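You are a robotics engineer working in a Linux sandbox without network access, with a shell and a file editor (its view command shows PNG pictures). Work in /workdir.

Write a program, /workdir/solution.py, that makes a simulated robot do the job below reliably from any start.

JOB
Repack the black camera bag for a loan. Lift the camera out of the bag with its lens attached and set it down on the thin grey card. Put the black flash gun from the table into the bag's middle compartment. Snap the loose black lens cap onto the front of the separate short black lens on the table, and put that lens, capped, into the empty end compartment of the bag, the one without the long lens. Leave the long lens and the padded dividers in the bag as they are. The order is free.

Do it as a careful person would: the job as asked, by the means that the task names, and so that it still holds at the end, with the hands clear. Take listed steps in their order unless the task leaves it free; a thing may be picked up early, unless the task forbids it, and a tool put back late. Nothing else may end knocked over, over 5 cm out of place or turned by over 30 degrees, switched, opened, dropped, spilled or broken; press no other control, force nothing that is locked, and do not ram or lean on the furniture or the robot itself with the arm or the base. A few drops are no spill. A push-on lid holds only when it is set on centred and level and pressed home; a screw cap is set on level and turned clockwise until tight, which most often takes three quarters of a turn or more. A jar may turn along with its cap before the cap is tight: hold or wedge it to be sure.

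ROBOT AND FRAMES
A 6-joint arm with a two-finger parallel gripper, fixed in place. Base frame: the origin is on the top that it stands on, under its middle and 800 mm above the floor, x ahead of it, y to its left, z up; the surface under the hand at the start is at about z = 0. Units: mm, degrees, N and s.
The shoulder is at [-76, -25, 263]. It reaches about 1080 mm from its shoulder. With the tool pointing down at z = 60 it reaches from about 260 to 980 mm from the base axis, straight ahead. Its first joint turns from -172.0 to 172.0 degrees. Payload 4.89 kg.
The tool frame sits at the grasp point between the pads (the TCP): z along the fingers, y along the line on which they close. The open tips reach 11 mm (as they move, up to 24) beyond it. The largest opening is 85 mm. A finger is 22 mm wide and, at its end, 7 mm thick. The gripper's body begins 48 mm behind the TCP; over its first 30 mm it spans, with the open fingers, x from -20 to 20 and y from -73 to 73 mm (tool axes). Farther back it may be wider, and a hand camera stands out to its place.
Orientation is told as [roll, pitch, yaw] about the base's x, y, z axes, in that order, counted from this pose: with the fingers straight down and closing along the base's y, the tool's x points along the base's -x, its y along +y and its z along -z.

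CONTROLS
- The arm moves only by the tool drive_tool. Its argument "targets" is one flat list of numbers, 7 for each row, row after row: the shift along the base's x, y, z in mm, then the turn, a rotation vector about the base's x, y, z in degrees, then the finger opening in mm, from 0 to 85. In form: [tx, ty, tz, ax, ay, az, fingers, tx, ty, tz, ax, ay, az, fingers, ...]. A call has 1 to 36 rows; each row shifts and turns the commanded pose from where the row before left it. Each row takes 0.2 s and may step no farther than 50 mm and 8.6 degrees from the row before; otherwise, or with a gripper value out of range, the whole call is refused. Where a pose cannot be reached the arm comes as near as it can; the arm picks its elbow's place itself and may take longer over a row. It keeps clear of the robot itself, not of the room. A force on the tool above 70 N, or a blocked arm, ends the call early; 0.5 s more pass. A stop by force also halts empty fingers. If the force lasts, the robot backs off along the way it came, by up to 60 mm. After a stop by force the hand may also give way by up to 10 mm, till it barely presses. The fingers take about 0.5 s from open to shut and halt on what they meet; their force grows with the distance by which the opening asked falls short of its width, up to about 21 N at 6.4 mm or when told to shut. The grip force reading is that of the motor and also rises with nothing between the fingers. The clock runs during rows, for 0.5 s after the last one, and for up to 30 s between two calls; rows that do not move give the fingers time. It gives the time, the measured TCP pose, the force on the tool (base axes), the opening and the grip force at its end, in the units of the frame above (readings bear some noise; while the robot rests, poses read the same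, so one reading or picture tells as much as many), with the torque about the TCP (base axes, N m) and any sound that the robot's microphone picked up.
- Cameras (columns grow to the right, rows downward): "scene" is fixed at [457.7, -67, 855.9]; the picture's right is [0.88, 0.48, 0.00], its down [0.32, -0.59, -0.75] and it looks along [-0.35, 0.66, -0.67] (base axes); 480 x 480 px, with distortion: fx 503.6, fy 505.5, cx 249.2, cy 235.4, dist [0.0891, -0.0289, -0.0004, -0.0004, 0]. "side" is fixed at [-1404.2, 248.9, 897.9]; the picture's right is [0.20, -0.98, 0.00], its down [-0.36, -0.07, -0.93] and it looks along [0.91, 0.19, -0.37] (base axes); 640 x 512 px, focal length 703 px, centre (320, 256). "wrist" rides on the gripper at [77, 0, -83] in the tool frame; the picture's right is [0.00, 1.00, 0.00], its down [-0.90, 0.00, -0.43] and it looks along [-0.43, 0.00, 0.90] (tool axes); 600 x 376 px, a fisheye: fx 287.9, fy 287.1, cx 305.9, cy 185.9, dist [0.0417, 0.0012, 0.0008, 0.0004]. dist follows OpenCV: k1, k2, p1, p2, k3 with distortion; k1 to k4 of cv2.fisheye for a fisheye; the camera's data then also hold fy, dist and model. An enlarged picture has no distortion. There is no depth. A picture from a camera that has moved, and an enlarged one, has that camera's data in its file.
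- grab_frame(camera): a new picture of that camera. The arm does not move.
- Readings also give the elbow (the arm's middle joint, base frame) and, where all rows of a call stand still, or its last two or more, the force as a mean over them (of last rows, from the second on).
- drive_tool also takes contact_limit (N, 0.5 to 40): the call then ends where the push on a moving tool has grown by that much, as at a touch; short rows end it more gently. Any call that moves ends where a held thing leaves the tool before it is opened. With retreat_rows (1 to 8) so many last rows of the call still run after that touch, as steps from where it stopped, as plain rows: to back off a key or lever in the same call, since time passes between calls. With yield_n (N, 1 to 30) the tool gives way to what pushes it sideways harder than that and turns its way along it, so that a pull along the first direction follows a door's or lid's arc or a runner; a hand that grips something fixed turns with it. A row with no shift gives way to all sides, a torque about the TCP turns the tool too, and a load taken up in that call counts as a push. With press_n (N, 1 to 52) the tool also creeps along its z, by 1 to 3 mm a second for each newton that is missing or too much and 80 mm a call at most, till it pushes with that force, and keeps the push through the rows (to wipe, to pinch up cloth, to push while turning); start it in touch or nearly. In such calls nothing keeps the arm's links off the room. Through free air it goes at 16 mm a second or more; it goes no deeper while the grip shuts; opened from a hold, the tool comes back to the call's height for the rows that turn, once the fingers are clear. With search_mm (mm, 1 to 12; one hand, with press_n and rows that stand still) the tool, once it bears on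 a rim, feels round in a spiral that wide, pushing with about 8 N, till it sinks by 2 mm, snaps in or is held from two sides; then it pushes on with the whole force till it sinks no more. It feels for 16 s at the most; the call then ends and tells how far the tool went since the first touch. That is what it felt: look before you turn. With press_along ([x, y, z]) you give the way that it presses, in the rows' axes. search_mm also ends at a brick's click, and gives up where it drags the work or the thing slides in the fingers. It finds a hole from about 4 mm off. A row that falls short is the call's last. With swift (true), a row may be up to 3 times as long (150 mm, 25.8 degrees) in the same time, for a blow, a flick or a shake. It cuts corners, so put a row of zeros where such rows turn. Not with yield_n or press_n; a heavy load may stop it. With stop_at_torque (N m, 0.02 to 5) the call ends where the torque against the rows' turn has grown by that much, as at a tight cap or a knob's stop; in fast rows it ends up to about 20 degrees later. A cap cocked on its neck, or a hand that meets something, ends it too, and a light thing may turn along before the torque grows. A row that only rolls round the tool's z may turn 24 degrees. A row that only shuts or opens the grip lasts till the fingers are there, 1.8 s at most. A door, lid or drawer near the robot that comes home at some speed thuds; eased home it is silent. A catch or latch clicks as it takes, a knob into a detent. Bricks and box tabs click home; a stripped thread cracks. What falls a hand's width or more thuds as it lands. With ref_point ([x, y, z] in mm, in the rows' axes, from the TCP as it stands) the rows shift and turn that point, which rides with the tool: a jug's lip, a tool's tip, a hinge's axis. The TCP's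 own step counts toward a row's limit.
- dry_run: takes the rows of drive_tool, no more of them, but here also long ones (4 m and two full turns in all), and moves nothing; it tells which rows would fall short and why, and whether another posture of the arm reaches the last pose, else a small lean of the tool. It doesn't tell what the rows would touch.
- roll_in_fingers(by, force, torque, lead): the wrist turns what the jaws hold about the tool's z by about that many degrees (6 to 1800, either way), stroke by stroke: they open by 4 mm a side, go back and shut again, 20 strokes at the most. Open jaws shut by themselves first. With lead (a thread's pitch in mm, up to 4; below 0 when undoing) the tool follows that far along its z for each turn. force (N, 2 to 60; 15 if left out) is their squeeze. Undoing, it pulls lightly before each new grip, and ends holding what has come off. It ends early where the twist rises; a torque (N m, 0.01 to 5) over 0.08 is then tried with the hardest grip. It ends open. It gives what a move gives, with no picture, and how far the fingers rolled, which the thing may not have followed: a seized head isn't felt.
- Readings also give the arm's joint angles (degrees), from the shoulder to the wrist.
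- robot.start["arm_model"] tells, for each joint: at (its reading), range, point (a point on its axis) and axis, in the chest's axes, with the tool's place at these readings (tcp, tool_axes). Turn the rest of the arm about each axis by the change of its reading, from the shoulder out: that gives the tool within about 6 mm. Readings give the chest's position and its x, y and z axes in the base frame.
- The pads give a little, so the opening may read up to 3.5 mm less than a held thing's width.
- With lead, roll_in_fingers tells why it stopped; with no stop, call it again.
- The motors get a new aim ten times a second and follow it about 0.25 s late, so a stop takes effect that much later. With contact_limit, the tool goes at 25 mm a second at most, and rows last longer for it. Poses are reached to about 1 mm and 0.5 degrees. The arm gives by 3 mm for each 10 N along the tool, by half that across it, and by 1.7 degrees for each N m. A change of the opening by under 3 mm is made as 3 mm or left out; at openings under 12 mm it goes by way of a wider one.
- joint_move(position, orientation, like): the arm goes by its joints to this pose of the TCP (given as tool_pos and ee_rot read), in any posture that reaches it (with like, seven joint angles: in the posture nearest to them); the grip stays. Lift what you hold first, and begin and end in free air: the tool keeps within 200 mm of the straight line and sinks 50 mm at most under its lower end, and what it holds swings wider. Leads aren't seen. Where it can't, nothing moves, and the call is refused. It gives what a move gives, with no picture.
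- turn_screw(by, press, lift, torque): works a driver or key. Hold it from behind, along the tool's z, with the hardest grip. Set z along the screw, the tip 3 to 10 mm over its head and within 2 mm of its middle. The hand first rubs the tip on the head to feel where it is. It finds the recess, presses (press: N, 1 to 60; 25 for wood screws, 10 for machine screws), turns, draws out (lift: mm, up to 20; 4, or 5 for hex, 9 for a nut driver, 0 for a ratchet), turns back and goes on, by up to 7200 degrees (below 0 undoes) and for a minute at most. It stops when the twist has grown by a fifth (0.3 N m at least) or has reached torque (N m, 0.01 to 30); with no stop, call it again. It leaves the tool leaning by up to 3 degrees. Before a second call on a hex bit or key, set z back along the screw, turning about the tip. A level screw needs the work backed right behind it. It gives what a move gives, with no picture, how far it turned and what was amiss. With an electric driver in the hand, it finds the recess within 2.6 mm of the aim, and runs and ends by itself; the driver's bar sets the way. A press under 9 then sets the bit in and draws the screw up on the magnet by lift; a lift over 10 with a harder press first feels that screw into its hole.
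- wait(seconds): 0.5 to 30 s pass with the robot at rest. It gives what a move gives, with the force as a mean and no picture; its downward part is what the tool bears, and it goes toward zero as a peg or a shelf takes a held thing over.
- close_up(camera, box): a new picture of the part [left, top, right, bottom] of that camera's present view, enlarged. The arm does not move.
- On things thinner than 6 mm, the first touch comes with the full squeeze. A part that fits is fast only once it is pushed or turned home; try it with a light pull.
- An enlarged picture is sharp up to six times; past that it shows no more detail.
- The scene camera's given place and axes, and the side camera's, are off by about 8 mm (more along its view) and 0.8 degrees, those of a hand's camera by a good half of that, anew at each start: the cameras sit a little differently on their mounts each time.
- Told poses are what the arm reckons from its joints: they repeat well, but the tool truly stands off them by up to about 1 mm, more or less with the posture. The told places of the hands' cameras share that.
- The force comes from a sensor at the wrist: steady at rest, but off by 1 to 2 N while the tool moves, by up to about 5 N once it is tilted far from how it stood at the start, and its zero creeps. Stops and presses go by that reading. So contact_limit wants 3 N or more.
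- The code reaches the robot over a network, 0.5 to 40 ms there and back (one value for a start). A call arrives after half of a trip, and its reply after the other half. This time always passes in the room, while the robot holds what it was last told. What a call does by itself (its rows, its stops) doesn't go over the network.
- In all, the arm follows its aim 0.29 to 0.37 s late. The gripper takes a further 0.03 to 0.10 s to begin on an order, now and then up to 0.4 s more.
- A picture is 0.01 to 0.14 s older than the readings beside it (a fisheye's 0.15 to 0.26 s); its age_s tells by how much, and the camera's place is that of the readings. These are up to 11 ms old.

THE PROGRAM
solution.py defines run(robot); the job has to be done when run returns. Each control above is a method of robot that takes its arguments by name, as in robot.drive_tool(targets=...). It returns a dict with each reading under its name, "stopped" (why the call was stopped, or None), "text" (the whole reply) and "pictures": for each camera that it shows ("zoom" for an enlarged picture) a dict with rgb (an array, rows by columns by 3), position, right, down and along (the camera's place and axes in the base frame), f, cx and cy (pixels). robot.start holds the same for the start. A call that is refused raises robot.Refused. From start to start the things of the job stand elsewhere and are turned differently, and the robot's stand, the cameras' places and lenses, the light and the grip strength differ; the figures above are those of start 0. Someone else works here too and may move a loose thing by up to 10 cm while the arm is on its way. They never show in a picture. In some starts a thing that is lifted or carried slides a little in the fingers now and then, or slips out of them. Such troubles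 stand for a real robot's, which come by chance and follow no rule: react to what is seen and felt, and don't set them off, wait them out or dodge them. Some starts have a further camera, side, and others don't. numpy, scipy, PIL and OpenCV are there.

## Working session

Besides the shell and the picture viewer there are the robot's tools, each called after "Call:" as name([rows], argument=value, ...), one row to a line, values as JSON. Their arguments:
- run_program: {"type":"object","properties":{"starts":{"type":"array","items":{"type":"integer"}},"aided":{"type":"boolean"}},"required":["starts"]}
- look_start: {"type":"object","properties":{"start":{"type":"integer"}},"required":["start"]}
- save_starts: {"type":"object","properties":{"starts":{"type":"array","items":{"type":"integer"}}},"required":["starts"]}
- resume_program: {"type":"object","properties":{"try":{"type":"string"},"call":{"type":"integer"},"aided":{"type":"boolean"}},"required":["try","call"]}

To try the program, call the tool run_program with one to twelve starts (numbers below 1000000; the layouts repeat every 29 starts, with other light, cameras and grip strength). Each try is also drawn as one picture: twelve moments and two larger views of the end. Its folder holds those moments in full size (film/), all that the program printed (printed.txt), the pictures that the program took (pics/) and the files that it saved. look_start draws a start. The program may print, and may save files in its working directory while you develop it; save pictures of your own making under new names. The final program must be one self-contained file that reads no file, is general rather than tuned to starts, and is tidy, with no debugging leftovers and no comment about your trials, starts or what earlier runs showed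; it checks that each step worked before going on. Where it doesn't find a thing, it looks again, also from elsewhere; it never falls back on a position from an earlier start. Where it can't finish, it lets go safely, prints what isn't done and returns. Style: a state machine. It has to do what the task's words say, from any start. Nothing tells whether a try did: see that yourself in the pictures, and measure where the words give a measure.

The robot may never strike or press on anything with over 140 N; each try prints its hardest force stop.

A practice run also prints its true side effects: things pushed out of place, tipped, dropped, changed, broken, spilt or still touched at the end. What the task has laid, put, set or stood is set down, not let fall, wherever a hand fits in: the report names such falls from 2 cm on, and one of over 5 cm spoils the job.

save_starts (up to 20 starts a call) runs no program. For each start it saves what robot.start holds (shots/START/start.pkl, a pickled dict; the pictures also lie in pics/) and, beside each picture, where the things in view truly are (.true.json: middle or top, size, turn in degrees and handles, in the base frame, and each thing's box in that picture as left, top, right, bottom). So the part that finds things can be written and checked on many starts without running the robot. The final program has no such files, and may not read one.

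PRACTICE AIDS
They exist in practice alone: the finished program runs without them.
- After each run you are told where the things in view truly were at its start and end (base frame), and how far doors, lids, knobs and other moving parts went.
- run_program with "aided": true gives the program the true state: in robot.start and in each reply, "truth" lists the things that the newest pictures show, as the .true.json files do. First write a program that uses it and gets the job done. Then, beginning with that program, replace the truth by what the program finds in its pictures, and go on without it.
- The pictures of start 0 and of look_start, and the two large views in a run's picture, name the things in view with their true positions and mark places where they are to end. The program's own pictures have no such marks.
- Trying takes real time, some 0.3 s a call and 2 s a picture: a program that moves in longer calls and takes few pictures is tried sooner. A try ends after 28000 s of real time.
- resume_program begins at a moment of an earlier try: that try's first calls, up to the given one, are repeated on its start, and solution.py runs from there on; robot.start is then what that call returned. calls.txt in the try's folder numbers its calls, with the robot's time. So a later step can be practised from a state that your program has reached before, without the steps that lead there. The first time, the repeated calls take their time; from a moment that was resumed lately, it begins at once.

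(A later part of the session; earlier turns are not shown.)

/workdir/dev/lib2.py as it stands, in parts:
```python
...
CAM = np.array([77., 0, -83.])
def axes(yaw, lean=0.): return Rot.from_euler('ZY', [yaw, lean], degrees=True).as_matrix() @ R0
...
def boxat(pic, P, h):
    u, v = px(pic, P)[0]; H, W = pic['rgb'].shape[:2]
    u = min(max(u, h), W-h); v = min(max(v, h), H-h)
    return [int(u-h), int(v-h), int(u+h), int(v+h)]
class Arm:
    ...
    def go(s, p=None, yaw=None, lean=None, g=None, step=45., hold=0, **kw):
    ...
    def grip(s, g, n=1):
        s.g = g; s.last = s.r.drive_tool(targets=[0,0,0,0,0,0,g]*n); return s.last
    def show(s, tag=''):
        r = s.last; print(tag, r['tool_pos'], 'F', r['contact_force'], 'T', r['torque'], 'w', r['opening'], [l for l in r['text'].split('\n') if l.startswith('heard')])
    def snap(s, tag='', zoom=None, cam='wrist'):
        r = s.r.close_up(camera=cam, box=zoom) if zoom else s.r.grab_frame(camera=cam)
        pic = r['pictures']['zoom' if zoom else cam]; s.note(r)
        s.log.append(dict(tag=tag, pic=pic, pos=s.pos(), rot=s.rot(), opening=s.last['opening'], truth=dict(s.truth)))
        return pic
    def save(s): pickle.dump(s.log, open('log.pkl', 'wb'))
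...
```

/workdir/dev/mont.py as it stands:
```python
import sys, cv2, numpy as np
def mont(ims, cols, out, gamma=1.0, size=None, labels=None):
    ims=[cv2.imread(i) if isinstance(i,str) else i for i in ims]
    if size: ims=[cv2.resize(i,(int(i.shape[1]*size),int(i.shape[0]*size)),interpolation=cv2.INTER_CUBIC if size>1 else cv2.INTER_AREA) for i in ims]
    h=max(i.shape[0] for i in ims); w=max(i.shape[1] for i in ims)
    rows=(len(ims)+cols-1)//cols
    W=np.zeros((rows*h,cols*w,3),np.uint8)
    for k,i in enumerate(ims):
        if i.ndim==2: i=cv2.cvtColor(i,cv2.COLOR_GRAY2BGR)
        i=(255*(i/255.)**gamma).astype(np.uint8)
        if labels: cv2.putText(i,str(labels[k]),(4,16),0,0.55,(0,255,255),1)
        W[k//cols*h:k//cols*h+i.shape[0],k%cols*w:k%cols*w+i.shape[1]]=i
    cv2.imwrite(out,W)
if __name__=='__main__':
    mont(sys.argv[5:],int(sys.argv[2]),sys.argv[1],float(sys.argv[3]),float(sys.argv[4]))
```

```bash
cd /workdir && sed -n 696,728p dev/main.py; cat dev/ml.py; cat runs/015_start1/printed.txt; cat runs/015_start1/trace.txt | cut -c1-230 | tail -70
```

```text
            poses = stations(guess, option)
            room = min(self.room(pose, shape.name) for pose in poses)
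            return min(room, 35) - 0.03 * abs(poses[0][3] - self.arm.pose[3]) - option[-1]

        for _ in range(4):
            if shape.name not in self.eyes.places:
                self.search(shape)
            guess = self.eyes.places[shape.name]
            possible = [option for option in options if all(map(reachable, stations(guess, option)))]
            if not possible:
                raise Setback(f'the {shape.name} is out of reach')
            option = max(possible, key=merit)
            self.travel(stations(guess, option)[0])
            self.eyes.look(shape.name)
            place = self.eyes.places.get(shape.name)
            if place is not None and apart(place, guess) < 12 and abs(nearest_turn(2 * (place[3] - guess[3]), 0)) < 20:
                return option
        raise Setback(f'the {shape.name} was not where it had been seen')

    def confirm(self, shape):
        """A last look at a thing that the hand is about to touch."""
        before = self.eyes.places[shape.name]
        self.eyes.look(shape.name)
        place = self.eyes.places.get(shape.name)
        if place is None or apart(place, before) > 5:
            raise Setback(f'the {shape.name} is no longer under the hand')
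        return place

    def measure_bag(self, lead):
        """Look into the bag from its viewpoint. Returns that view, or None if no bag is there."""
        for _ in range(4):
            point = placed(BAG_VIEWPOINT, lead)
            self.look_down(point, -145, 25)
import sys,pickle; sys.path.insert(0,'/workdir/dev')
from mont import mont
L=pickle.load(open(sys.argv[1]+'/log.pkl','rb'))
idx=[int(i) for i in sys.argv[4:]] or range(len(L))
mont([L[i]['pic']['rgb'][...,::-1].copy() for i in idx],int(sys.argv[2]),'/workdir/pics/m.png',0.55,float(sys.argv[3]),[f"{i} {L[i]['tag']}" for i in idx])
Setback in PICK_CAP: the lens cap slipped out of the fingers
in hand [-0.9, 0.6, 21.3] [0.57, 1.0]; on lens [1.4, 0.1, 0.3]; 12; 24; 36; pressed [-0.6, 0.4, -0.7] heard: snap; dot [0.0, -0.2] bag [823.6, 386.7, 0.0, 315.2]; on card [0.8, -0.5, 4.7]; dot out [-2.7, 1.4, 0.0]; lens down [0.7, 2.8, -15.3] [0.3, 1.0, -2.4]; flash down [-0.0, -0.9, -43.1] [1.1, -0.3, -1.5]; mount [-2.09 -1.08 14.   -0.32 -0.03 -0.14]
37 seat_cap grab_frame
38 seat_cap t=77.1 n=7 {} p=[516.6, 156.9, 113.2] r=[-0.1, 0.1, -59.7] F=[-0.6, 0.2, 0.7] w=59.6 ['mean force: [-0.08, 0.32, 0.53]']
39 seat_cap t=79.4 n=10 {'contact_limit': 3} p=[519.4, 156.9, 105.6] r=[0.4, 0.0, -60.2] F=[0.6, 0.1, 1.5] w=59.6 ['stopped in row 9: the force on the tool changed by as much as was asked; the commanded pose now lies on the ro']
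40 seat_cap t=80.4 n=2 {} p=[519.4, 156.9, 105.6] r=[-0.1, 0.1, -60.2] F=[0.1, -0.2, 0.3] w=76.2 []
41 seat_cap t=82.0 n=5 {} p=[516.8, 157.3, 150.1] r=[-0.1, 0.1, -60.2] F=[-1.0, 0.4, -0.4] w=76.2 ['mean force: [-0.81, 0.28, -0.19]']
42 press_cap t=83.7 n=5 {} p=[518.3, 156.6, 151.0] r=[-0.1, 0.1, -60.2] F=[-0.3, -0.1, -0.4] w=76.2 ['mean force: [-0.29, -0.27, -0.2]']
43 press_cap grab_frame
44 press_cap t=85.6 n=2 {} p=[518.3, 156.6, 150.9] r=[-0.1, 0.1, -60.2] F=[-0.2, -0.7, 0.1] w=0.0 ['mean force: [-0.29, -0.29, -0.14]']
45 press_cap t=86.8 n=3 {} p=[518.3, 157.6, 125.1] r=[-0.1, 0.1, -60.2] F=[-0.3, 0.1, 0.5] w=0.0 ['mean force: [-0.03, 0.36, 0.31]']
46 press_cap t=88.9 n=8 {'contact_limit': 3} p=[518.5, 156.9, 113.8] r=[-0.1, 0.1, -60.2] F=[0.4, 0.3, 1.2] w=0.0 ['stopped in row 8: the force on the tool changed by as much as was asked; the commanded pose now lies on the ro']
47 press_cap t=90.5 n=5 {'press_n': 12} p=[519.0, 157.2, 113.6] r=[-0.1, 0.1, -60.2] F=[-2.7, 0.6, 11.2] w=0.0 ['mean force: [-2.97, 0.44, 11.52]']
48 press_cap t=92.1 n=5 {'press_n': 24} p=[519.6, 157.5, 113.3] r=[-0.1, 0.0, -60.2] F=[-6.7, -0.4, 24.0] w=0.0 ['mean force: [-6.16, 0.04, 22.28]']
49 press_cap t=93.8 n=5 {'press_n': 36} p=[519.0, 157.4, 112.5] r=[-0.1, 0.0, -60.2] F=[-9.2, -0.4, 35.1] w=0.0 ['mean force: [-8.73, -0.14, 32.83]', 'heard: snap']
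50 press_cap t=95.4 n=5 {} p=[519.3, 156.7, 138.0] r=[-0.1, 0.0, -59.7] F=[1.0, 1.0, -0.3] w=0.0 ['mean force: [0.43, 0.56, -0.29]']
51 press_cap t=97.0 n=2 {} p=[519.3, 156.7, 137.9] r=[-0.1, 0.0, -59.7] F=[0.4, 0.9, -0.4] w=85.1 ['mean force: [0.55, 0.71, -0.45]']
52 lift_camera t=101.5 n=19 {} p=[798.5, 338.2, 348.8] r=[0.0, 25.0, -118.7] F=[-0.3, -0.1, 0.2] w=85.1 ['mean force: [0.26, 0.46, 0.48]']
53 lift_camera grab_frame
54 lift_camera close_up
55 lift_camera t=103.0 n=2 {} p=[798.5, 338.2, 348.8] r=[0.0, 25.0, -118.7] F=[-0.4, -0.3, 0.4] w=77.3 ['mean force: [-0.31, 0.04, 0.4]']
56 lift_camera t=105.7 n=10 {} p=[796.6, 414.3, 158.7] r=[0.1, -0.3, -134.5] F=[0.5, 0.6, 0.7] w=77.3 ['mean force: [0.48, 0.46, 0.2]']
57 lift_camera t=107.9 n=8 {'contact_limit': 5} p=[796.7, 414.0, 118.8] r=[0.0, -0.4, -134.4] F=[0.0, -0.6, 0.4] w=77.3 []
58 lift_camera t=109.1 n=2 {} p=[796.6, 414.2, 119.2] r=[0.1, -0.3, -134.5] F=[0.2, 0.1, 0.3] w=65.5 ['mean force: [-0.09, 0.03, 0.6]', 'heard: click, click, click']
59 lift_camera t=110.8 n=5 {} p=[796.2, 414.5, 148.4] r=[0.0, -0.3, -134.4] F=[-0.2, 0.8, -7.1] w=65.5 ['mean force: [-0.13, 0.68, -6.86]']
60 lift_camera t=115.0 n=18 {} p=[739.3, 407.9, 354.6] r=[0.1, 2.7, -134.5] F=[0.1, -0.5, -6.4] w=65.5 ['mean force: [0.0, -0.19, -6.42]']
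61 set_camera t=120.8 n=26 {} p=[537.6, 557.2, 243.8] r=[0.1, -0.2, -10.0] F=[0.4, 0.6, -6.4] w=64.8 ['mean force: [0.39, 0.58, -6.9]']
62 set_camera grab_frame
63 set_camera t=124.1 n=10 {} p=[461.9, 570.6, 138.4] r=[0.1, -0.2, -10.0] F=[0.1, 0.2, -7.1] w=64.8 ['mean force: [0.11, 0.05, -7.32]']
64 set_camera grab_frame
65 set_camera t=126.2 n=16 {'contact_limit': 5} p=[461.1, 570.0, 126.7] r=[0.1, -0.3, -10.0] F=[0.4, 0.0, -5.0] w=64.8 ['stopped in row 7: the force on the tool changed by as much as was asked; the commanded pose now lies on the r
66 set_camera t=127.3 n=2 {} p=[461.2, 570.0, 126.8] r=[0.1, -0.3, -10.0] F=[0.6, 0.0, 0.2] w=85.1 []
67 set_camera t=129.9 n=10 {} p=[461.2, 571.0, 241.8] r=[-0.1, 0.1, -9.5] F=[0.6, 0.4, -0.2] w=85.1 ['mean force: [0.17, 0.14, 0.05]']
68 set_camera grab_frame
69 set_camera close_up
70 pick_lens t=135.8 n=24 {} p=[796.2, 332.8, 362.7] r=[0.1, 25.3, -118.8] F=[-0.9, 0.6, 0.5] w=85.1 ['mean force: [-0.25, 0.39, 0.1]']
71 pick_lens grab_frame
72 pick_lens close_up
73 pick_lens t=140.1 n=17 {} p=[519.9, 162.6, 169.7] r=[0.0, -13.8, -89.9] F=[0.4, -0.6, -0.7] w=85.1 ['mean force: [0.89, -0.58, -0.83]']
74 pick_lens grab_frame
75 pick_lens t=141.7 n=4 {} p=[519.8, 163.8, 116.9] r=[0.0, -13.8, -89.9] F=[0.0, -0.3, -0.3] w=85.1 ['mean force: [0.46, -0.45, -0.71]']
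76 pick_lens grab_frame
77 pick_lens t=144.4 n=9 {'contact_limit': 5} p=[520.0, 163.8, 74.1] r=[0.0, -13.8, -89.9] F=[0.1, -1.3, 0.7] w=85.1 []
78 pick_lens t=146.2 n=2 {} p=[519.9, 164.2, 74.3] r=[-0.3, -13.9, -89.8] F=[-2.5, -1.2, 1.5] w=67.0 ['mean force: [-1.78, -0.86, 1.36]']
79 pick_lens t=147.9 n=5 {} p=[519.6, 163.6, 103.9] r=[-0.1, -13.8, -89.8] F=[-0.2, 0.2, -4.6] w=67.0 ['mean force: [-0.07, -0.18, -4.27]']
80 stow_lens t=153.5 n=25 {} p=[771.9, 309.7, 345.1] r=[0.1, -3.0, -110.5] F=[-0.1, -0.3, -3.7] w=67.0 ['mean force: [0.13, -0.1, -3.52]']
81 stow_lens t=156.5 n=12 {} p=[779.5, 305.8, 225.2] r=[-0.1, -20.9, -116.2] F=[-0.1, -0.4, -4.8] w=67.0 ['mean force: [-0.22, -0.43, -4.41]']
82 stow_lens t=162.6 n=27 {'contact_limit': 14} p=[756.7, 299.7, 104.4] r=[-0.4, -13.9, -116.1] F=[0.0, -0.1, -3.8] w=66.2 []
83 stow_lens t=165.4 n=18 {'contact_limit': 6} p=[756.7, 300.0, 88.7] r=[-0.4, -13.8, -116.1] F=[0.3, 1.0, -2.4] w=66.2 ['stopped in row 12: the force on the tool changed by as much as was asked; the commanded pose now lies on the
84 stow_lens t=166.5 n=2 {} p=[756.6, 300.1, 88.9] r=[0.4, -13.7, -116.3] F=[0.1, -1.1, 0.4] w=75.1 []
85 stow_lens t=170.3 n=16 {} p=[778.2, 299.0, 159.4] r=[0.2, -21.9, -122.1] F=[-0.1, -1.0, -0.7] w=75.1 ['mean force: [0.03, -0.8, -0.31]']
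86 stow_lens t=174.3 n=17 {} p=[771.7, 307.5, 345.1] r=[0.3, -3.1, -110.9] F=[-0.4, 0.2, -0.4] w=75.1 ['mean force: [-0.37, 0.16, -0.09]']
87 stow_lens t=175.6 n=2 {} p=[771.7, 307.5, 345.0] r=[0.3, -3.1, -110.9] F=[-0.8, 0.2, -0.5] w=85.1 ['mean force: [-0.53, -0.08, -0.22]']
88 pick_flash t=178.0 n=9 {} p=[796.5, 330.6, 362.6] r=[-0.1, 24.7, -119.9] F=[-0.3, 0.2, 0.0] w=85.1 ['mean force: [-0.2, 0.29, 0.04]']
89 pick_flash grab_frame
90 pick_flash t=182.3 n=17 {} p=[660.5, 628.9, 165.2] r=[0.2, 25.0, -114.2] F=[0.1, 0.3, 1.0] w=85.1 ['mean force: [0.43, 0.59, 0.47]']
91 pick_flash grab_frame
92 pick_flash t=183.8 n=2 {} p=[660.5, 629.0, 165.3] r=[0.2, 25.0, -114.2] F=[0.2, 0.7, 0.7] w=62.5 ['mean force: [0.08, 0.69, 0.82]']
93 pick_flash t=185.2 n=4 {} p=[672.8, 656.9, 97.4] r=[0.2, 24.9, -113.7] F=[-0.5, 0.5, 0.3] w=62.5 ['mean force: [0.01, 0.86, 0.19]']
94 pick_flash grab_frame
95 pick_flash t=187.5 n=8 {'contact_limit': 5} p=[680.0, 670.8, 65.9] r=[0.2, 24.9, -113.7] F=[0.0, 0.0, 0.0] w=62.5 []
96 pick_flash t=189.0 n=2 {} p=[680.1, 670.6, 66.1] r=[0.2, 25.0, -113.7] F=[-1.0, -1.8, 2.8] w=38.1 ['mean force: [0.06, -0.48, 1.63]']
97 pick_flash t=190.6 n=5 {} p=[679.8, 671.0, 95.3] r=[0.2, 24.8, -113.7] F=[0.2, 0.7, -2.4] w=38.1 ['mean force: [-0.01, 0.58, -2.29]']
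98 stow_flash t=196.6 n=27 {} p=[808.8, 368.6, 334.1] r=[0.3, 0.1, -40.9] F=[1.0, 0.8, -2.0] w=38.1 ['mean force: [1.19, 0.6, -2.22]']
99 stow_flash t=200.3 n=15 {} p=[830.6, 374.6, 159.0] r=[0.1, -12.0, -40.9] F=[1.0, -0.5, -2.9] w=38.1 ['mean force: [0.83, -0.58, -2.88]']
100 stow_flash t=204.7 n=24 {'contact_limit': 4} p=[831.0, 374.7, 116.9] r=[0.0, -12.0, -40.9] F=[1.1, -0.3, -1.5] w=38.1 ['stopped in row 20: the force on the tool changed by as much as was asked; the commanded pose now lies on t
101 stow_flash t=205.7 n=2 {} p=[831.0, 374.7, 117.2] r=[0.0, -12.0, -40.9] F=[0.8, 0.1, 0.2] w=44.4 ['mean force: [1.09, -0.16, -0.11]', 'heard: thud']
102 stow_flash t=210.0 n=18 {} p=[809.1, 369.3, 334.8] r=[0.3, -0.1, -40.4] F=[0.2, -0.2, -0.1] w=44.4 ['mean force: [0.26, 0.07, 0.07]']
103 stow_flash t=211.4 n=2 {} p=[809.1, 369.4, 335.9] r=[0.3, -0.1, -40.4] F=[0.7, 0.2, -0.1] w=85.1 ['mean force: [0.56, 0.05, -0.15]']
104 stow_flash t=215.2 n=16 {} p=[797.1, 330.3, 362.5] r=[0.2, 24.9, -119.3] F=[-0.5, 0.7, 0.4] w=85.1 ['mean force: [0.02, 0.58, 0.36]']
105 stow_flash grab_frame
106 stow_flash close_up
```

```bash
cd /workdir && for d in runs/014_start0 runs/015_*; do echo $d; grep -o "^[0-9]* [a-z_]* .*heard[^]]*" $d/trace.txt | sed -E 's/t=.*heard/heard/' | tr '\n' ';'; echo; done; ls runs/015_start1; cat runs/015_start1/calls.txt | head -3; cat runs/015_start*/printed.txt
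```

```text
runs/014_start0
33 press_cap heard: snap';
runs/015_start1
49 press_cap heard: snap';58 lift_camera heard: click, click, click';101 stow_flash heard: thud';
runs/015_start10
34 press_cap heard: snap';44 lift_camera heard: click, click';
runs/015_start13
33 press_cap heard: snap';43 lift_camera heard: click';
runs/015_start14
34 press_cap heard: snap';44 lift_camera heard: click, click';
runs/015_start2
34 press_cap heard: snap';44 lift_camera heard: click, click';
runs/015_start7
34 press_cap heard: snap';44 lift_camera heard: click, click';
calls.txt
film
film.png
log.pkl
pics
printed.txt
solution.py
trace.txt
1 3.3 s drive_tool
2 3.3 s grab_frame
3 9.2 s drive_tool
Setback in PICK_CAP: the lens cap slipped out of the fingers
in hand [-0.9, 0.6, 21.3] [0.57, 1.0]; on lens [1.4, 0.1, 0.3]; 12; 24; 36; pressed [-0.6, 0.4, -0.7] heard: snap; dot [0.0, -0.2] bag [823.6, 386.7, 0.0, 315.2]; on card [0.8, -0.5, 4.7]; dot out [-2.7, 1.4, 0.0]; lens down [0.7, 2.8, -15.3] [0.3, 1.0, -2.4]; flash down [-0.0, -0.9, -43.1] [1.1, -0.3, -1.5]; mount [-2.09 -1.08 14.   -0.32 -0.03 -0.14]
in hand [-1.6, -0.6, 20.4] [0.54, 0.91]; on lens [0.1, 0.4, 0.8]; 12; 24; pressed [0.3, -0.0, -0.5] heard: snap; dot [-0.4, -0.4] bag [824.8, 386.0, 0.0, 315.3]; on card [3.0, -3.7, -6.3]; dot out [3.5, 4.6, 0.0]; lens down [-0.4, 1.6, -18.0] [-0.2, -0.3, -3.1]; flash down [0.8, 0.3, -44.8] [0.2, -0.5, -1.6]; mount [-8.68 -2.96  3.53 -0.54  0.12  0.24]
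in hand [-1.4, 0.0, 21.3] [0.57, 0.95]; on lens [-0.4, 0.6, 0.3]; 12; pressed [0.5, 0.2, -0.4] heard: snap; dot [-0.2, -0.5] bag [310.3, 855.7, 0.0, 0.1]; on card [0.9, -1.2, -3.9]; dot out [-1.4, -1.8, 0.0]; lens down [-0.1, 1.3, -17.5] [-0.9, 0.5, -2.0]; flash down [-0.4, 1.5, -45.6] [-0.8, 0.5, -2.2]; mount [ 0.92  1.4  -5.51 -0.36  0.14 -0.12]
in hand [-1.3, 0.5, 21.5] [0.57, 0.97]; on lens [0.6, 0.2, -0.1]; 12; 24; pressed [0.2, -0.3, -0.4] heard: snap; dot [-0.2, -0.3] bag [854.6, -309.8, 0.0, 270.1]; on card [-0.4, 0.6, -8.6]; dot out [-1.0, -0.7, 0.0]; lens down [0.3, 0.5, -17.8] [1.2, -1.3, -1.9]; flash down [0.8, 0.4, -43.8] [0.5, -1.0, 0.0]; mount [-4.13  1.69 -3.87  0.09 -0.31  0.16]
in hand [-0.9, 0.3, 21.6] [0.57, 0.95]; on lens [0.1, 0.4, -0.6]; 12; 24; pressed [-0.5, -0.2, -0.7] heard: snap; dot [-0.3, -0.4] bag [311.0, 803.8, 0.0, 0.1]; on card [2.9, -1.0, -7.1]; dot out [-0.5, -4.5, 0.0]; lens down [0.5, 0.5, -18.0] [-0.1, -0.5, -2.2]; flash down [-0.8, 0.0, -42.9] [-0.3, 0.1, -2.0]; mount [-3.28  4.23  1.57  0.48 -0.14 -0.42]
in hand [-1.1, -0.6, 21.2] [0.57, 0.95]; on lens [0.2, -0.3, 1.0]; 12; 24; pressed [0.1, 0.4, -0.2] heard: snap; dot [0.1, -0.5] bag [789.0, 351.9, 0.0, 315.5]; on card [0.5, -0.7, -7.0]; dot out [1.6, -1.0, -0.0]; lens down [0.4, 0.7, -17.8] [-0.9, 0.0, -2.5]; flash down [-0.6, 0.2, -42.2] [-0.7, -0.5, -1.9]; mount [-0.94 -3.37  4.42 -0.26  0.36  0.24]
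```

```bash
cd /workdir && python3 -c "
import pickle
L=pickle.load(open('runs/015_start1/log.pkl','rb'))
for k,t in L[-1]['truth'].items(): print(k,t)
print(len(L))
for i,l in enumerate(L): print(i,l['tag'],l['pic']['rgb'].shape)
"
```

```text
reflex camera {'name': 'reflex camera', 'centre': [458.0, 568.0, 64.0], 'size': [123.0, 84.0, 70.0], 'yaw': -93.0, 'tilt': 90, 'foot_top_z': [2.0, 125.0]}
grey card {'name': 'grey card', 'centre': [463.0, 585.0, 1.0], 'size': [130.0, 180.0, 2.0], 'yaw': 170.0, 'tilt': 0, 'foot_top_z': [0.0, 2.0]}
flash gun {'name': 'flash gun', 'centre': [849.0, 357.0, 41.0], 'size': [60.0, 38.0, 100.0], 'yaw': 69.0, 'tilt': 90, 'foot_top_z': [11.0, 71.0]}
fixed telephoto lens {'name': 'fixed telephoto lens', 'centre': [755.0, 295.0, 53.0], 'size': [60.0, 60.0, 84.0], 'yaw': 146.0, 'tilt': 0, 'foot_top_z': [11.0, 95.0]}
zip pull {'name': 'zip pull', 'centre': [996.0, 501.0, 233.0], 'size': [50.0, 32.0, 8.0], 'yaw': 36.0, 'tilt': 11, 'foot_top_z': [223.0, 243.0]}
card door {'name': 'card door', 'centre': [462.0, 544.0, 126.0], 'moves': 'turns', 'axis': [-0.99, 0.17, 0.0], 'pivot': [461.0, 550.0, 126.0], 'now': -0.0, 'shut_open': [0.0, 120.0]}
battery door {'name': 'battery door', 'centre': [498.0, 562.0, 105.0], 'moves': 'turns', 'axis': [0.0, 0.0, -1.0], 'pivot': [495.0, 540.0, 105.0], 'now': 0.0, 'shut_open': [0.0, 110.0]}
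tablet strap {'name': 'tablet strap', 'centre': [908.0, 312.0, 196.0], 'corners': [[919.0, 284.0, 259.0], [956.0, 305.0, 268.0], [894.0, 343.0, 127.0], [864.0, 309.0, 127.0]], 'top_z': 268.0, 'own_corners': [[894.0, 343.0, 127.0], [864.0, 309.0, 127.0], [919.0, 284.0, 259.0], [956.0, 305.0, 268.0]], 'lies_open': 0.55}
camera bag {'name': 'camera bag', 'centre': [851.0, 377.0, 138.0], 'corners': [[1041.0, 441.0, 127.0], [897.0, 583.0, 71.0], [618.0, 276.0, 42.0], [733.0, 156.0, 124.0]], 'top_z': 300.0}
right divider tab {'name': 'right divider tab', 'centre': [736.0, 399.0, 75.0], 'moves': 'turns', 'axis': [0.0, 0.0, 1.0], 'pivot': [737.0, 383.0, 69.0], 'now': -0.1, 'shut_open': [-70.0, 70.0]}
right padded divider {'name': 'right padded divider', 'centre': [801.0, 343.0, 77.0], 'size': [49.0, 128.0, 152.0], 'yaw': -135.0, 'tilt': 90, 'foot_top_z': [13.0, 141.0]}
standard zoom lens {'name': 'standard zoom lens', 'centre': [473.0, 623.0, 52.0], 'size': [65.0, 65.0, 86.0], 'yaw': -99.0, 'tilt': 90, 'foot_top_z': [19.0, 84.0]}
zoom ring {'name': 'zoom ring', 'centre': [474.0, 628.0, 52.0], 'moves': 'turns', 'axis': [0.17, 0.99, 0.0], 'pivot': [474.0, 628.0, 52.0], 'now': 0.1, 'shut_open': [0.0, 70.0]}
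left padded divider {'name': 'left padded divider', 'centre': [877.0, 425.0, 77.0], 'size': [43.0, 128.0, 160.0], 'yaw': -135.0, 'tilt': 90, 'foot_top_z': [13.0, 141.0]}
right bag compartment {'name': 'right bag compartment', 'top': [739.0, 275.0, 11.0], 'size': [124.0, 132.0], 'yaw': -135.0}
camera power switch {'name': 'camera power switch', 'centre': [440.0, 594.0, 108.0], 'moves': 'turns', 'axis': [-0.99, 0.17, 0.0], 'pivot': [441.0, 592.0, 108.0], 'now': 0.0, 'shut_open': [0.0, 35.0]}
mode dial {'name': 'mode dial', 'centre': [430.0, 558.0, 93.0], 'moves': 'turns', 'axis': [0.99, -0.17, 0.0], 'pivot': [433.0, 557.0, 93.0], 'now': 0.0, 'shut_open': [0.0, 180.0]}
focus ring {'name': 'focus ring', 'centre': [755.0, 295.0, 62.0], 'moves': 'turns', 'axis': [0.0, 0.0, 1.0], 'pivot': [755.0, 295.0, 62.0], 'now': 2.0, 'shut_open': [0.0, 150.0]}
fixed telephoto aperture ring {'name': 'fixed telephoto aperture ring', 'centre': [755.0, 295.0, 24.0], 'moves': 'turns', 'axis': [0.0, 0.0, 1.0], 'pivot': [755.0, 295.0, 24.0], 'now': 0.0, 'shut_open': [0.0, 45.0]}
fifty-five millimetre lens cap {'name': 'fifty-five millimetre lens cap', 'centre': [755.0, 295.0, 98.0], 'size': [60.0, 60.0, 5.0], 'yaw': -166.0, 'tilt': 0, 'foot_top_z': [95.0, 100.0]}
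camera battery {'name': 'camera battery', 'centre': [374.0, -129.0, 7.0], 'size': [36.0, 13.0, 52.0], 'yaw': -127.0, 'tilt': 90, 'foot_top_z': [0.0, 13.0]}
memory card {'name': 'memory card', 'centre': [292.0, -183.0, 1.0], 'size': [24.0, 2.0, 32.0], 'yaw': -145.0, 'tilt': 90, 'foot_top_z': [0.0, 2.0]}
zoom sleeve {'name': 'zoom sleeve', 'centre': [873.0, 489.0, 102.0], 'moves': 'slides', 'axis': [-0.56, 0.19, 0.81], 'now': -0.3, 'shut_open': [0.0, -30.0]}
shutter button {'name': 'shutter button', 'centre': [437.0, 593.0, 108.0], 'moves': 'slides', 'axis': [0.99, -0.17, 0.0], 'now': -0.0, 'shut_open': [0.0, 2.0]}
left divider tab {'name': 'left divider tab', 'centre': [814.0, 485.0, 75.0], 'moves': 'turns', 'axis': [-0.01, -0.01, 1.0], 'pivot': [814.0, 471.0, 69.0], 'now': -2.3, 'shut_open': [-70.0, 70.0]}
flash battery door {'name': 'flash battery door', 'centre': [858.0, 348.0, 72.0], 'moves': 'turns', 'axis': [-0.66, -0.75, 0.0], 'pivot': [844.0, 362.0, 72.0], 'now': -0.0, 'shut_open': [0.0, 120.0]}
flash lock wheel {'name': 'flash lock wheel', 'centre': [880.0, 330.0, 41.0], 'moves': 'turns', 'axis': [0.75, -0.66, 0.0], 'pivot': [881.0, 330.0, 41.0], 'now': 0.0, 'shut_open': [0.0, 120.0]}
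flash head {'name': 'flash head', 'centre': [809.0, 392.0, 41.0], 'moves': 'turns', 'axis': [0.0, 0.0, 1.0], 'pivot': [817.0, 385.0, 41.0], 'now': 0.0, 'shut_open': [0.0, 90.0]}
shoulder strap {'name': 'shoulder strap', 'centre': [916.0, 285.0, 82.0], 'corners': [[1056.0, 434.0, 100.0], [1031.0, 520.0, 221.0], [675.0, 197.0, 214.0], [732.0, 137.0, 146.0]], 'top_z': 223.0, 'own_corners': [[1031.0, 520.0, 221.0], [675.0, 197.0, 214.0], [801.0, 143.0, 33.0], [1029.0, 333.0, 3.0]], 'lies_open': 0.48}
padded bag liner {'name': 'padded bag liner', 'centre': [817.0, 365.0, 100.0], 'size': [424.0, 250.0, 202.0], 'yaw': -135.0, 'tilt': 0, 'foot_top_z': [-1.0, 202.0]}
long zoom lens {'name': 'long zoom lens', 'centre': [884.0, 483.0, 88.0], 'size': [70.0, 70.0, 156.0], 'yaw': -130.0, 'tilt': 34, 'foot_top_z': [-3.0, 179.0]}
middle bag compartment {'name': 'middle bag compartment', 'top': [828.0, 390.0, 11.0], 'size': [88.0, 164.0], 'yaw': -135.0}
right divider front hook tape {'name': 'right divider front hook tape', 'centre': [729.0, 409.0, 75.0], 'moves': 'turns', 'axis': [0.0, 0.0, 1.0], 'pivot': [729.0, 410.0, 75.0], 'now': 0.1, 'shut_open': [-25.0, 25.0]}
left divider front hook tape {'name': 'left divider front hook tape', 'centre': [807.0, 497.0, 75.0], 'moves': 'turns', 'axis': [0.0, -0.01, 1.0], 'pivot': [807.0, 497.0, 75.0], 'now': 1.9, 'shut_open': [-25.0, 25.0]}
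flash test button {'name': 'flash test button', 'centre': [880.0, 357.0, 56.0], 'moves': 'slides', 'axis': [-0.66, -0.75, 0.0], 'now': -0.0, 'shut_open': [0.0, 2.0]}
26
0 2 survey (376, 600, 3)
1 4 survey (376, 600, 3)
2 6 survey (376, 600, 3)
3 8 survey (376, 600, 3)
4 11 pick_cap (376, 600, 3)
5 15 pick_cap (376, 600, 3)
6 25 pick_cap (376, 600, 3)
7 27 pick_cap (376, 600, 3)
8 31 pick_cap (376, 600, 3)
9 37 seat_cap (376, 600, 3)
10 43 press_cap (376, 600, 3)
11 53 lift_camera (376, 600, 3)
12 54 lift_camera (600, 600, 3)
13 62 set_camera (376, 600, 3)
14 64 set_camera (376, 600, 3)
15 68 set_camera (376, 600, 3)
16 69 set_camera (600, 600, 3)
17 71 pick_lens (376, 600, 3)
18 72 pick_lens (600, 600, 3)
19 74 pick_lens (376, 600, 3)
20 76 pick_lens (376, 600, 3)
21 89 pick_flash (376, 600, 3)
22 91 pick_flash (376, 600, 3)
23 94 pick_flash (376, 600, 3)
24 105 stow_flash (376, 600, 3)
25 106 stow_flash (600, 600, 3)
```

```bash
cd /workdir && cp solution.py dev/last_solution.py && cat dev/lib2.py | head -70; cat dev/geo.py | head -60; sed -n 55,60p runs/015_start1/calls.txt
```

```text
import numpy as np, cv2, pickle, math
from scipy.spatial.transform import Rotation as Rot
R0 = np.diag([-1.0, 1.0, -1.0])
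CAM = np.array([77., 0, -83.])
def axes(yaw, lean=0.): return Rot.from_euler('ZY', [yaw, lean], degrees=True).as_matrix() @ R0
def rpy(e): return Rot.from_euler('xyz', e, degrees=True).as_matrix() @ R0
def Rz(a): return Rot.from_euler('z', a, degrees=True).as_matrix()
def azim(p): return math.degrees(math.atan2(p[1], p[0]-60))
def kin(p, R):
    a = R[:, 2]; W = np.asarray(p) - 242*a; w = W[:2] - [60, 0]; r = np.linalg.norm(w)
    t = math.atan2(w[1], w[0]) - math.asin(min(1, 134/r))
    u = np.array([math.cos(t), math.sin(t), 0]); n = np.array([-u[1], u[0], 0])
    z5 = np.cross(n, a); z5 /= np.linalg.norm(z5)
    P = W + 100*z5 - [60, 0, 263]
    D = math.hypot(P @ u, P[2]); x = R[:, 0]
    return 817 - D, math.degrees(t), math.degrees(math.atan2(-np.cross(x, z5) @ a, x @ z5))
def px(pic, P):
    P = np.atleast_2d(P) - pic['position']
    x, y, z = P @ pic['right'], P @ pic['down'], P @ pic['along']
    if pic.get('model') == 'fisheye':
        r = np.hypot(x, y); t = np.arctan2(r, z); k = pic['dist']
        s = t*(1+k[0]*t**2+k[1]*t**4+k[2]*t**6+k[3]*t**8)/np.maximum(r, 1e-9); x, y = x*s, y*s
    else:
        x, y = x/z, y/z
        if 'dist' in pic:
            k = pic['dist']; r2 = x*x+y*y; s = 1+k[0]*r2+k[1]*r2*r2; x, y = x*s, y*s
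    return np.stack([pic['f']*x+pic['cx'], pic.get('fy', pic['f'])*y+pic['cy']], 1)
def boxat(pic, P, h):
    u, v = px(pic, P)[0]; H, W = pic['rgb'].shape[:2]
    u = min(max(u, h), W-h); v = min(max(v, h), H-h)
    return [int(u-h), int(v-h), int(u+h), int(v+h)]
class Arm:
    def __init__(s, robot):
        s.r = robot; s.last = robot.start; s.g = 85.; s.truth = {}; s.log = []
        s.yaw = s.last['ee_rot'][2]; s.lean = 0.; s.sync(); s.note(robot.start)
    def note(s, r):
        for t in r.get('truth', []): s.truth[t['name']] = t
    def sync(s): s.p = s.pos(); s.R = s.rot()
    def pos(s): return np.array(s.last['tool_pos'], float)
    def rot(s): return rpy(s.last['ee_rot'])
    def go(s, p=None, yaw=None, lean=None, g=None, step=45., hold=0, **kw):
        p = s.p if p is None else np.array(p, float); yaw = s.yaw if yaw is None else yaw; lean = s.lean if lean is None else lean; g = s.g if g is None else g
        n = max(1, math.ceil(np.linalg.norm(p-s.p)/step), math.ceil(math.hypot(yaw-s.yaw, lean-s.lean)/min(7.5, step/4)))
        rows = []; R = s.R
        for i in range(1, n+1):
            Q = axes(s.yaw+(yaw-s.yaw)*i/n, s.lean+(lean-s.lean)*i/n)
            rows.append([*((p-s.p)/n), *Rot.from_matrix(Q@R.T).as_rotvec(degrees=True), g]); R = Q
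        rows += [[0]*6+[g]]*hold
        s.p, s.R, s.yaw, s.lean, s.g = p, R, yaw, lean, g
        while rows:
            r = s.last = s.r.drive_tool(targets=[float(v) for row in rows[:36] for v in row], **kw); rows = rows[36:]
            if r['stopped'] or 'out of reach' in r['text']:
                if 'contact_limit' not in kw or not r['stopped']: print('STOP', str(r['stopped'])[:60], [l[:80] for l in r['text'].split('\n') if 'reach' in l], p.round())
                s.sync(); e = Rot.from_matrix(s.R@R0).as_euler('ZYX', degrees=True); s.yaw = yaw+(e[0]-yaw+180)%360-180; s.lean = e[1]; return r
        return r
    def err(s): return (s.pos()-s.p).round(1).tolist(), Rot.from_matrix(s.rot()@s.R.T).as_rotvec(degrees=True).round(1).tolist()
    def grip(s, g, n=1):
        s.g = g; s.last = s.r.drive_tool(targets=[0,0,0,0,0,0,g]*n); return s.last
    def show(s, tag=''):
        r = s.last; print(tag, r['tool_pos'], 'F', r['contact_force'], 'T', r['torque'], 'w', r['opening'], [l for l in r['text'].split('\n') if l.startswith('heard')])
    def snap(s, tag='', zoom=None, cam='wrist'):
        r = s.r.close_up(camera=cam, box=zoom) if zoom else s.r.grab_frame(camera=cam)
        pic = r['pictures']['zoom' if zoom else cam]; s.note(r)
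        s.log.append(dict(tag=tag, pic=pic, pos=s.pos(), rot=s.rot(), opening=s.last['opening'], truth=dict(s.truth)))
        return pic
    def save(s): pickle.dump(s.log, open('log.pkl', 'wb'))
    def view(s, c, yaw, lean):
        return s.go(np.array(c, float) - axes(yaw, lean) @ CAM, yaw, lean, hold=2)
    def at(s, name): return np.array(s.truth[name]['centre'], float)
CAP, LENS, FLASH, CARD, REFLEX = 'fifty-five millimetre lens cap', 'fixed telephoto lens', 'flash gun', 'grey card', 'reflex camera'
import sys; sys.path.insert(0,'/workdir/dev')
from lib import *
import os
from scipy.spatial import cKDTree
def cloud():
    if os.path.exists('/workdir/dev/cloud3.npy'): return np.load('/workdir/dev/cloud3.npy')
    C=np.load('/workdir/dev/cloud2.npy')
    vox=np.floor(C[:,:3]/3).astype(np.int64); key=(vox[:,0]*1000+vox[:,1])*1000+vox[:,2]+10
    u=np.unique(key*32+C[:,6].astype(np.int64))//32; k,n=np.unique(u,return_counts=True); k=k[n>=5]
    P=np.c_[k//1000000,(k//1000)%1000,k%1000-10]*3+1.5
    inner=(P[:,0]>228)&(P[:,0]<385)&(P[:,1]>728)&(P[:,1]<866)
    P=P[~(inner&(P[:,2]>143)&~((P[:,0]<245)&(P[:,1]<745)))]
    inner=(P[:,0]>228)&(P[:,0]<385)&(P[:,1]>720)&(P[:,1]<880)&(P[:,2]<150)
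    P=P[~inner&(P[:,2]>20)]
    np.save('/workdir/dev/cloud3.npy',P); return P
def dividers():
    out=[]
    for a,b,r in (((252,739),(368,753),11.5),((248,857),(368,863),13)):
        for t in np.linspace(0,1,40):
            c=np.array(a)*(1-t)+np.array(b)*t
            for z in range(14,131,4): out+= [[c[0],c[1]-r,z],[c[0],c[1]+r,z]]
            for th in np.linspace(0,np.pi,9): out.append([c[0],c[1]+r*np.cos(th),130+12*np.sin(th)])
    return np.array(out)
def seg2(Q,a,b):
    a=np.array(a);d=np.array(b)-a; t=((Q-a)@d/(d@d)).clip(0,1); return np.linalg.norm(Q-a-t[:,None]*d,axis=1)
def ext(d2,x,h):
    dx=abs(x)-h; return np.hypot(np.maximum(d2,0),np.maximum(dx,0))+np.minimum(np.maximum(d2,dx),0)
def box(Q,lo,hi):
    d=np.maximum(np.array(lo)-Q,Q-np.array(hi)); return np.linalg.norm(np.maximum(d,0),axis=1)+np.minimum(d.max(1),0)
def tipext(w): return 11+math.sqrt(57.5**2-(w/2-5.7)**2)-44
def hand(Q,w):
    "Q in tool frame -> dict of distances"
    e=tipext(w); Y=np.c_[abs(Q[:,1]),Q[:,2]]; piv=np.array([w/2+25.5,e-51]); o=np.array([30.6,-83.5]); d=np.linalg.norm(piv-o); a=(31.7**2-47.7**2+d*d)/(2*d); u=(piv-o)/d
    dr=o+a*u+math.sqrt(31.7**2-a*a)*np.array([u[1],-u[0]]); j=[w/2+7.5,e-44.5]
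    S=np.c_[Q[:,0],Y]
    Cq=(Q-[82,0,-97])@np.array([[.9,0,-.43],[0,1,0],[.43,0,.9]])
    return dict(finger=box(S,[-11,w/2,e-42],[11,w/2+13,e]),coupler=ext(np.minimum(seg2(Y,piv,dr),seg2(Y,piv,j))-5.5,Q[:,0],13),driver=ext(seg2(Y,o,dr)-7,Q[:,0],6),
        spring=ext(seg2(Y,j,[13.2,-77.5])-6,Q[:,0],19.5),palm=box(Q,[-18,-42,-102],[18,42,-52]),body=ext(np.hypot(Q[:,0],Q[:,1])-38,Q[:,2]+200,100),
        box=box(Q,[-54,-16,-121],[-30,16,-83]),cam=np.minimum(box(Cq,[-13]*3,[13]*3),seg2(Q,[36,0,-122],[72,0,-104])-6))
def armcaps(p,R):
    a=R[:,2]; W=p-242*a; w=W[:2]-[60,0]; t=math.atan2(w[1],w[0])-math.asin(134/np.linalg.norm(w))
    u=np.array([math.cos(t),math.sin(t),0]); n=np.array([-u[1],u[0],0]); z5=np.cross(n,a); z5/=np.linalg.norm(z5)
    P=W+100*z5; F=P-127*n; S=np.array([60,0,263])+7*n; d=F-S; D=min(np.linalg.norm(d),816.9); d/=np.linalg.norm(d)
    x=(425**2-392**2+D*D)/(2*D); E=S+x*d+math.sqrt(425**2-x*x)*np.cross(d,n)
    return dict(w3=(W+50*a,W-20*a,42),w2=(W,P+20*z5,42),w1=(P,F-22*n,44),fore=(F,E,42))
def clear(P,p,R,w):
    p=np.array(p,float); d=hand((P-p)@R,w)
    for k,(a,b,r) in armcaps(p,R).items(): d[k]=seg2(P,a,b)-r
    return {k:round(float(v.min()),1) for k,v in d.items()}
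55 103.0 s drive_tool
56 105.7 s drive_tool
57 107.9 s drive_tool
58 109.1 s drive_tool
59 110.8 s drive_tool
60 115.0 s drive_tool
```

```bash
cd /workdir && python3 dev/ml.py runs/015_start1 3 0.7 12 16 18 25 && python3 -c "
import cv2; print(cv2.imread('/workdir/pics/m.png').shape)"
```

```text
(840, 1260, 3)
```

View /workdir/pics/m.png

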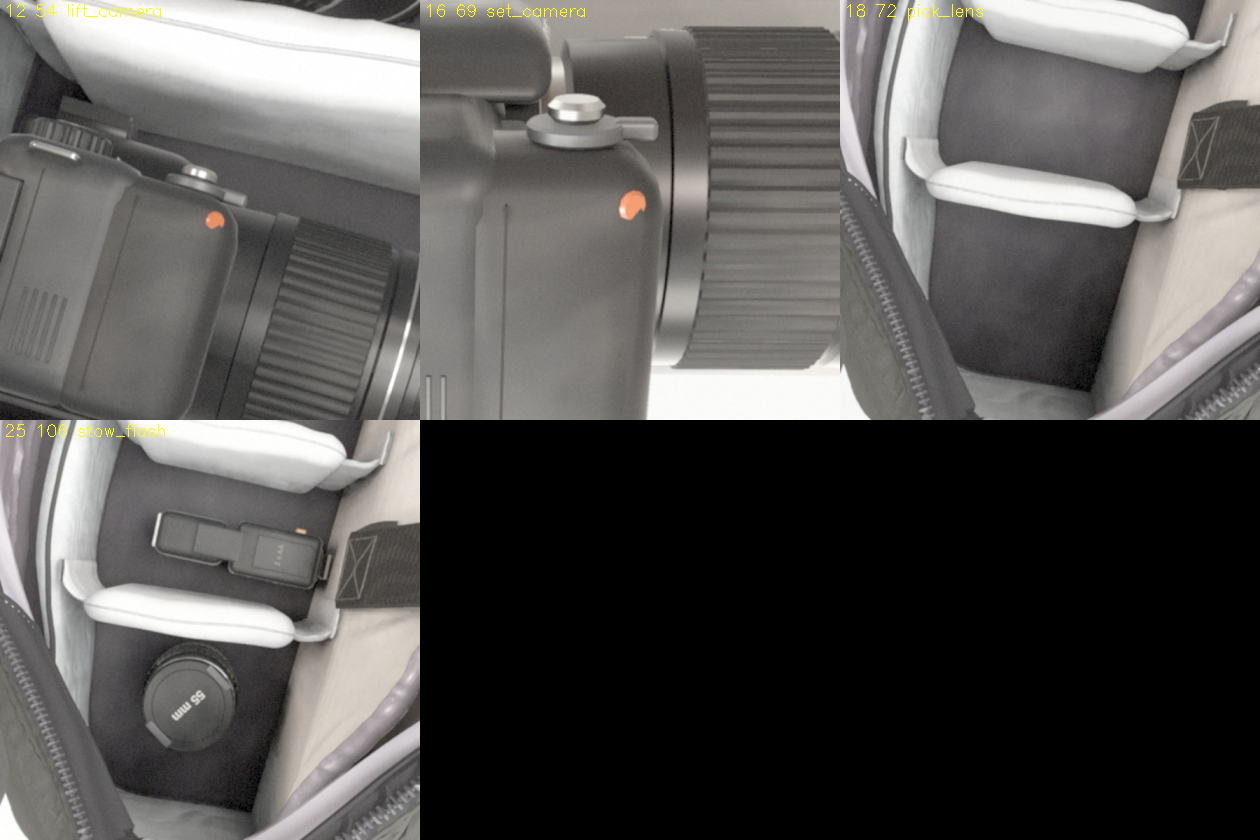

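```bash
cd /workdir && cat dev/lib2.py > solution.py && cat >> solution.py <<'EOF'
def parts(a):
    return {k[:9]: t['now'] for k, t in a.truth.items() if 'now' in t and k in ('card door','battery door','camera power switch','mode dial','shutter button','zoom ring')}, a.truth['reflex camera']['centre'], a.truth['reflex camera']['tilt']
def run(robot):
    a = Arm(robot)
    a.snap(); print(parts(a))
    for g in (73, 70, 67, 64, 61, 0):
        a.grip(g, 2); a.show(g); a.snap(); print(parts(a))
EOF
```

```text
(no output)
```

Call:
resume_program(try="015_start1", call=57, aided=true)

```text
start 1: the program ran to its end; ended at 115 s after 13 calls; force stops 0; side effects: camera is still touched; camera up is still touched; camera right is still touched; camera info is still touched; picture: runs/016_start1/film.png
truly, at the start (base frame, mm): reflex camera middle [793.0, 416.0, 74.0], turned 176.0 degrees; grey card middle [463.0, 585.0, 1.0], turned 170.0 degrees; flash gun middle [685.0, 682.0, 30.0], turned -101.0 degrees; fixed telephoto lens middle [519.0, 156.0, 42.0], turned 179.0 degrees; zip pull middle [696.0, 214.0, 231.0], turned -129.0 degrees; zip pull middle [624.0, 324.0, 60.0], turned 146.0 degrees
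truly, at the end (base frame, mm): reflex camera middle [794.0, 415.0, 74.0], turned 136.0 degrees; grey card middle [463.0, 585.0, 1.0], turned 170.0 degrees; flash gun middle [685.0, 682.0, 30.0], turned -101.0 degrees; fixed telephoto lens middle [520.0, 157.0, 42.0], turned 179.0 degrees; camera power switch middle [825.0, 414.0, 118.0], turned to 0.0 degrees (shut 0.0, open 35.0); shutter button middle [827.0, 418.0, 118.0], slid to -0.0 (shut 0.0, open 2.0); card door middle [772.0, 425.0, 137.0], turned to -0.0 degrees (shut 0.0, open 120.0); mode dial middle [802.0, 444.0, 103.0], turned to 0.0 degrees (shut 0.0, open 180.0); camera bag middle [851.0, 378.0, 138.0]; right divider tab middle [736.0, 399.0, 76.0], turned to 0.0 degrees (shut -70.0, open 70.0); right divider front hook tape middle [729.0, 410.0, 76.0], turned to -0.0 degrees (shut -25.0, open 25.0); standard zoom lens middle [830.0, 371.0, 62.0], turned 136.0 degrees; left padded divider middle [877.0, 425.0, 78.0], turned -135.0 degrees; right padded divider middle [801.0, 343.0, 78.0], turned -135.0 degrees; zoom ring middle [834.0, 367.0, 62.0], turned to 0.0 degrees (shut 0.0, open 70.0); left divider tab middle [814.0, 485.0, 76.0], turned to -2.0 degrees (shut -70.0, open 70.0)
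truly, parts that move: card door turns from 0 (shut) to 120 (open) degrees: -0 at the start, -0 to -0 on the way, -0 at the end; battery door turns from 0 (shut) to 110 (open) degrees: 0 at the start, 0 to 0 on the way, 0 at the end; right divider tab turns from -70 (shut) to 70 (open) degrees: 0 at the start, 0 to 0 on the way, 0 at the end; zoom sleeve slides from 0 (shut) to -30 (open) mm: -0 at the start, -0 to -0 on the way, -0 at the end; focus ring turns from 0 (shut) to 150 (open) degrees: 0 at the start, 0 to 0 on the way, 0 at the end; fixed telephoto aperture ring turns from 0 (shut) to 45 (open) degrees: 0 at the start, 0 to 0 on the way, 0 at the end; left divider tab turns from -70 (shut) to 70 (open) degrees: -1.3 at the start, -2 to -1.3 on the way, -2 at the end; camera power switch turns from 0 (shut) to 35 (open) degrees: 0 at the start, 0 to 0 on the way, 0 at the end
({'card door': -0.0, 'battery d': 0.0, 'camera po': 0.0, 'shutter b': -0.0, 'mode dial': 0.0, 'zoom ring': 0.0}, [793.0, 416.0, 73.0], 90)
73 [796.6, 414.2, 118.6] F [-0.2, 0.1, 0.0] T [0.0, -0.01, 0.01] w 73.3 []
({'card door': -0.0, 'battery d': 0.0, 'camera po': 0.0, 'shutter b': -0.0, 'mode dial': 0.0, 'zoom ring': 0.0}, [793.0, 416.0, 74.0], 90)
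70 [796.5, 414.3, 118.7] F [-0.7, 0.6, 0.4] T [0.01, -0.02, -0.01] w 70.3 []
({'card door': -0.0, 'battery d': 0.0, 'camera po': 0.0, 'shutter b': -0.0, 'mode dial': 0.0, 'zoom ring': 0.0}, [794.0, 415.0, 74.0], 90)
67 [796.3, 414.3, 118.7] F [-0.2, 0.5, 0.5] T [-0.01, 0.06, -0.01] w 67.7 []
({'card door': -0.0, 'battery d': 0.0, 'camera po': 0.0, 'shutter b': -0.0, 'mode dial': 0.0, 'zoom ring': 0.0}, [794.0, 415.0, 74.0], 91)
64 [796.3, 414.4, 118.9] F [0.3, 0.1, 0.9] T [-0.06, 0.13, 0.01] w 65.5 ['heard: click, click, click']
({'card door': -0.0, 'battery d': 0.0, 'camera po': 0.0, 'shutter b': -0.0, 'mode dial': 0.0, 'zoom ring': 0.0}, [794.0, 415.0, 74.0], 91)
61 [796.3, 414.4, 118.9] F [0.3, -0.1, 1.5] T [-0.01, 0.1, 0.02] w 65.5 []
({'card door': -0.0, 'battery d': 0.0, 'camera po': 0.0, 'shutter b': -0.0, 'mode dial': 0.0, 'zoom ring': 0.0}, [794.0, 415.0, 74.0], 91)
0 [796.3, 414.4, 118.9] F [0.3, -0.1, 1.0] T [-0.02, 0.04, 0.0] w 65.5 []
({'card door': -0.0, 'battery d': 0.0, 'camera po': 0.0, 'shutter b': -0.0, 'mode dial': 0.0, 'zoom ring': 0.0}, [794.0, 415.0, 74.0], 91)
```

```bash
cd /workdir && cat dev/lib2.py > solution.py && cat >> solution.py <<'EOF'
def run(robot):
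    a = Arm(robot)
    c = np.array([458., 568, 64]); d = np.array([0.17, 0.985, 0])
    a.go(a.p + [0, 0, 60])
    for side, yaw, lean, dist in ((0, 80, -42, 230), (0, 80, -10, 250)):
        R = axes(yaw, lean); look = R @ np.array([-0.43, 0, 0.9])
        P = c - d*30 - look*dist - R @ CAM
        a.go([P[0], P[1], 300], yaw, lean); a.go(P, hold=2); a.show()
        pic = a.snap('back'); a.snap('z', boxat(pic, c - d*30, 100))
        a.go([P[0], P[1], 300])
    for k, t in a.truth.items():
        if k.startswith('camera ') and 'bag' not in k: print(k, t.get('centre'), t.get('size'), t.get('axis'))
    a.save()
EOF
```

```text
(no output)
```

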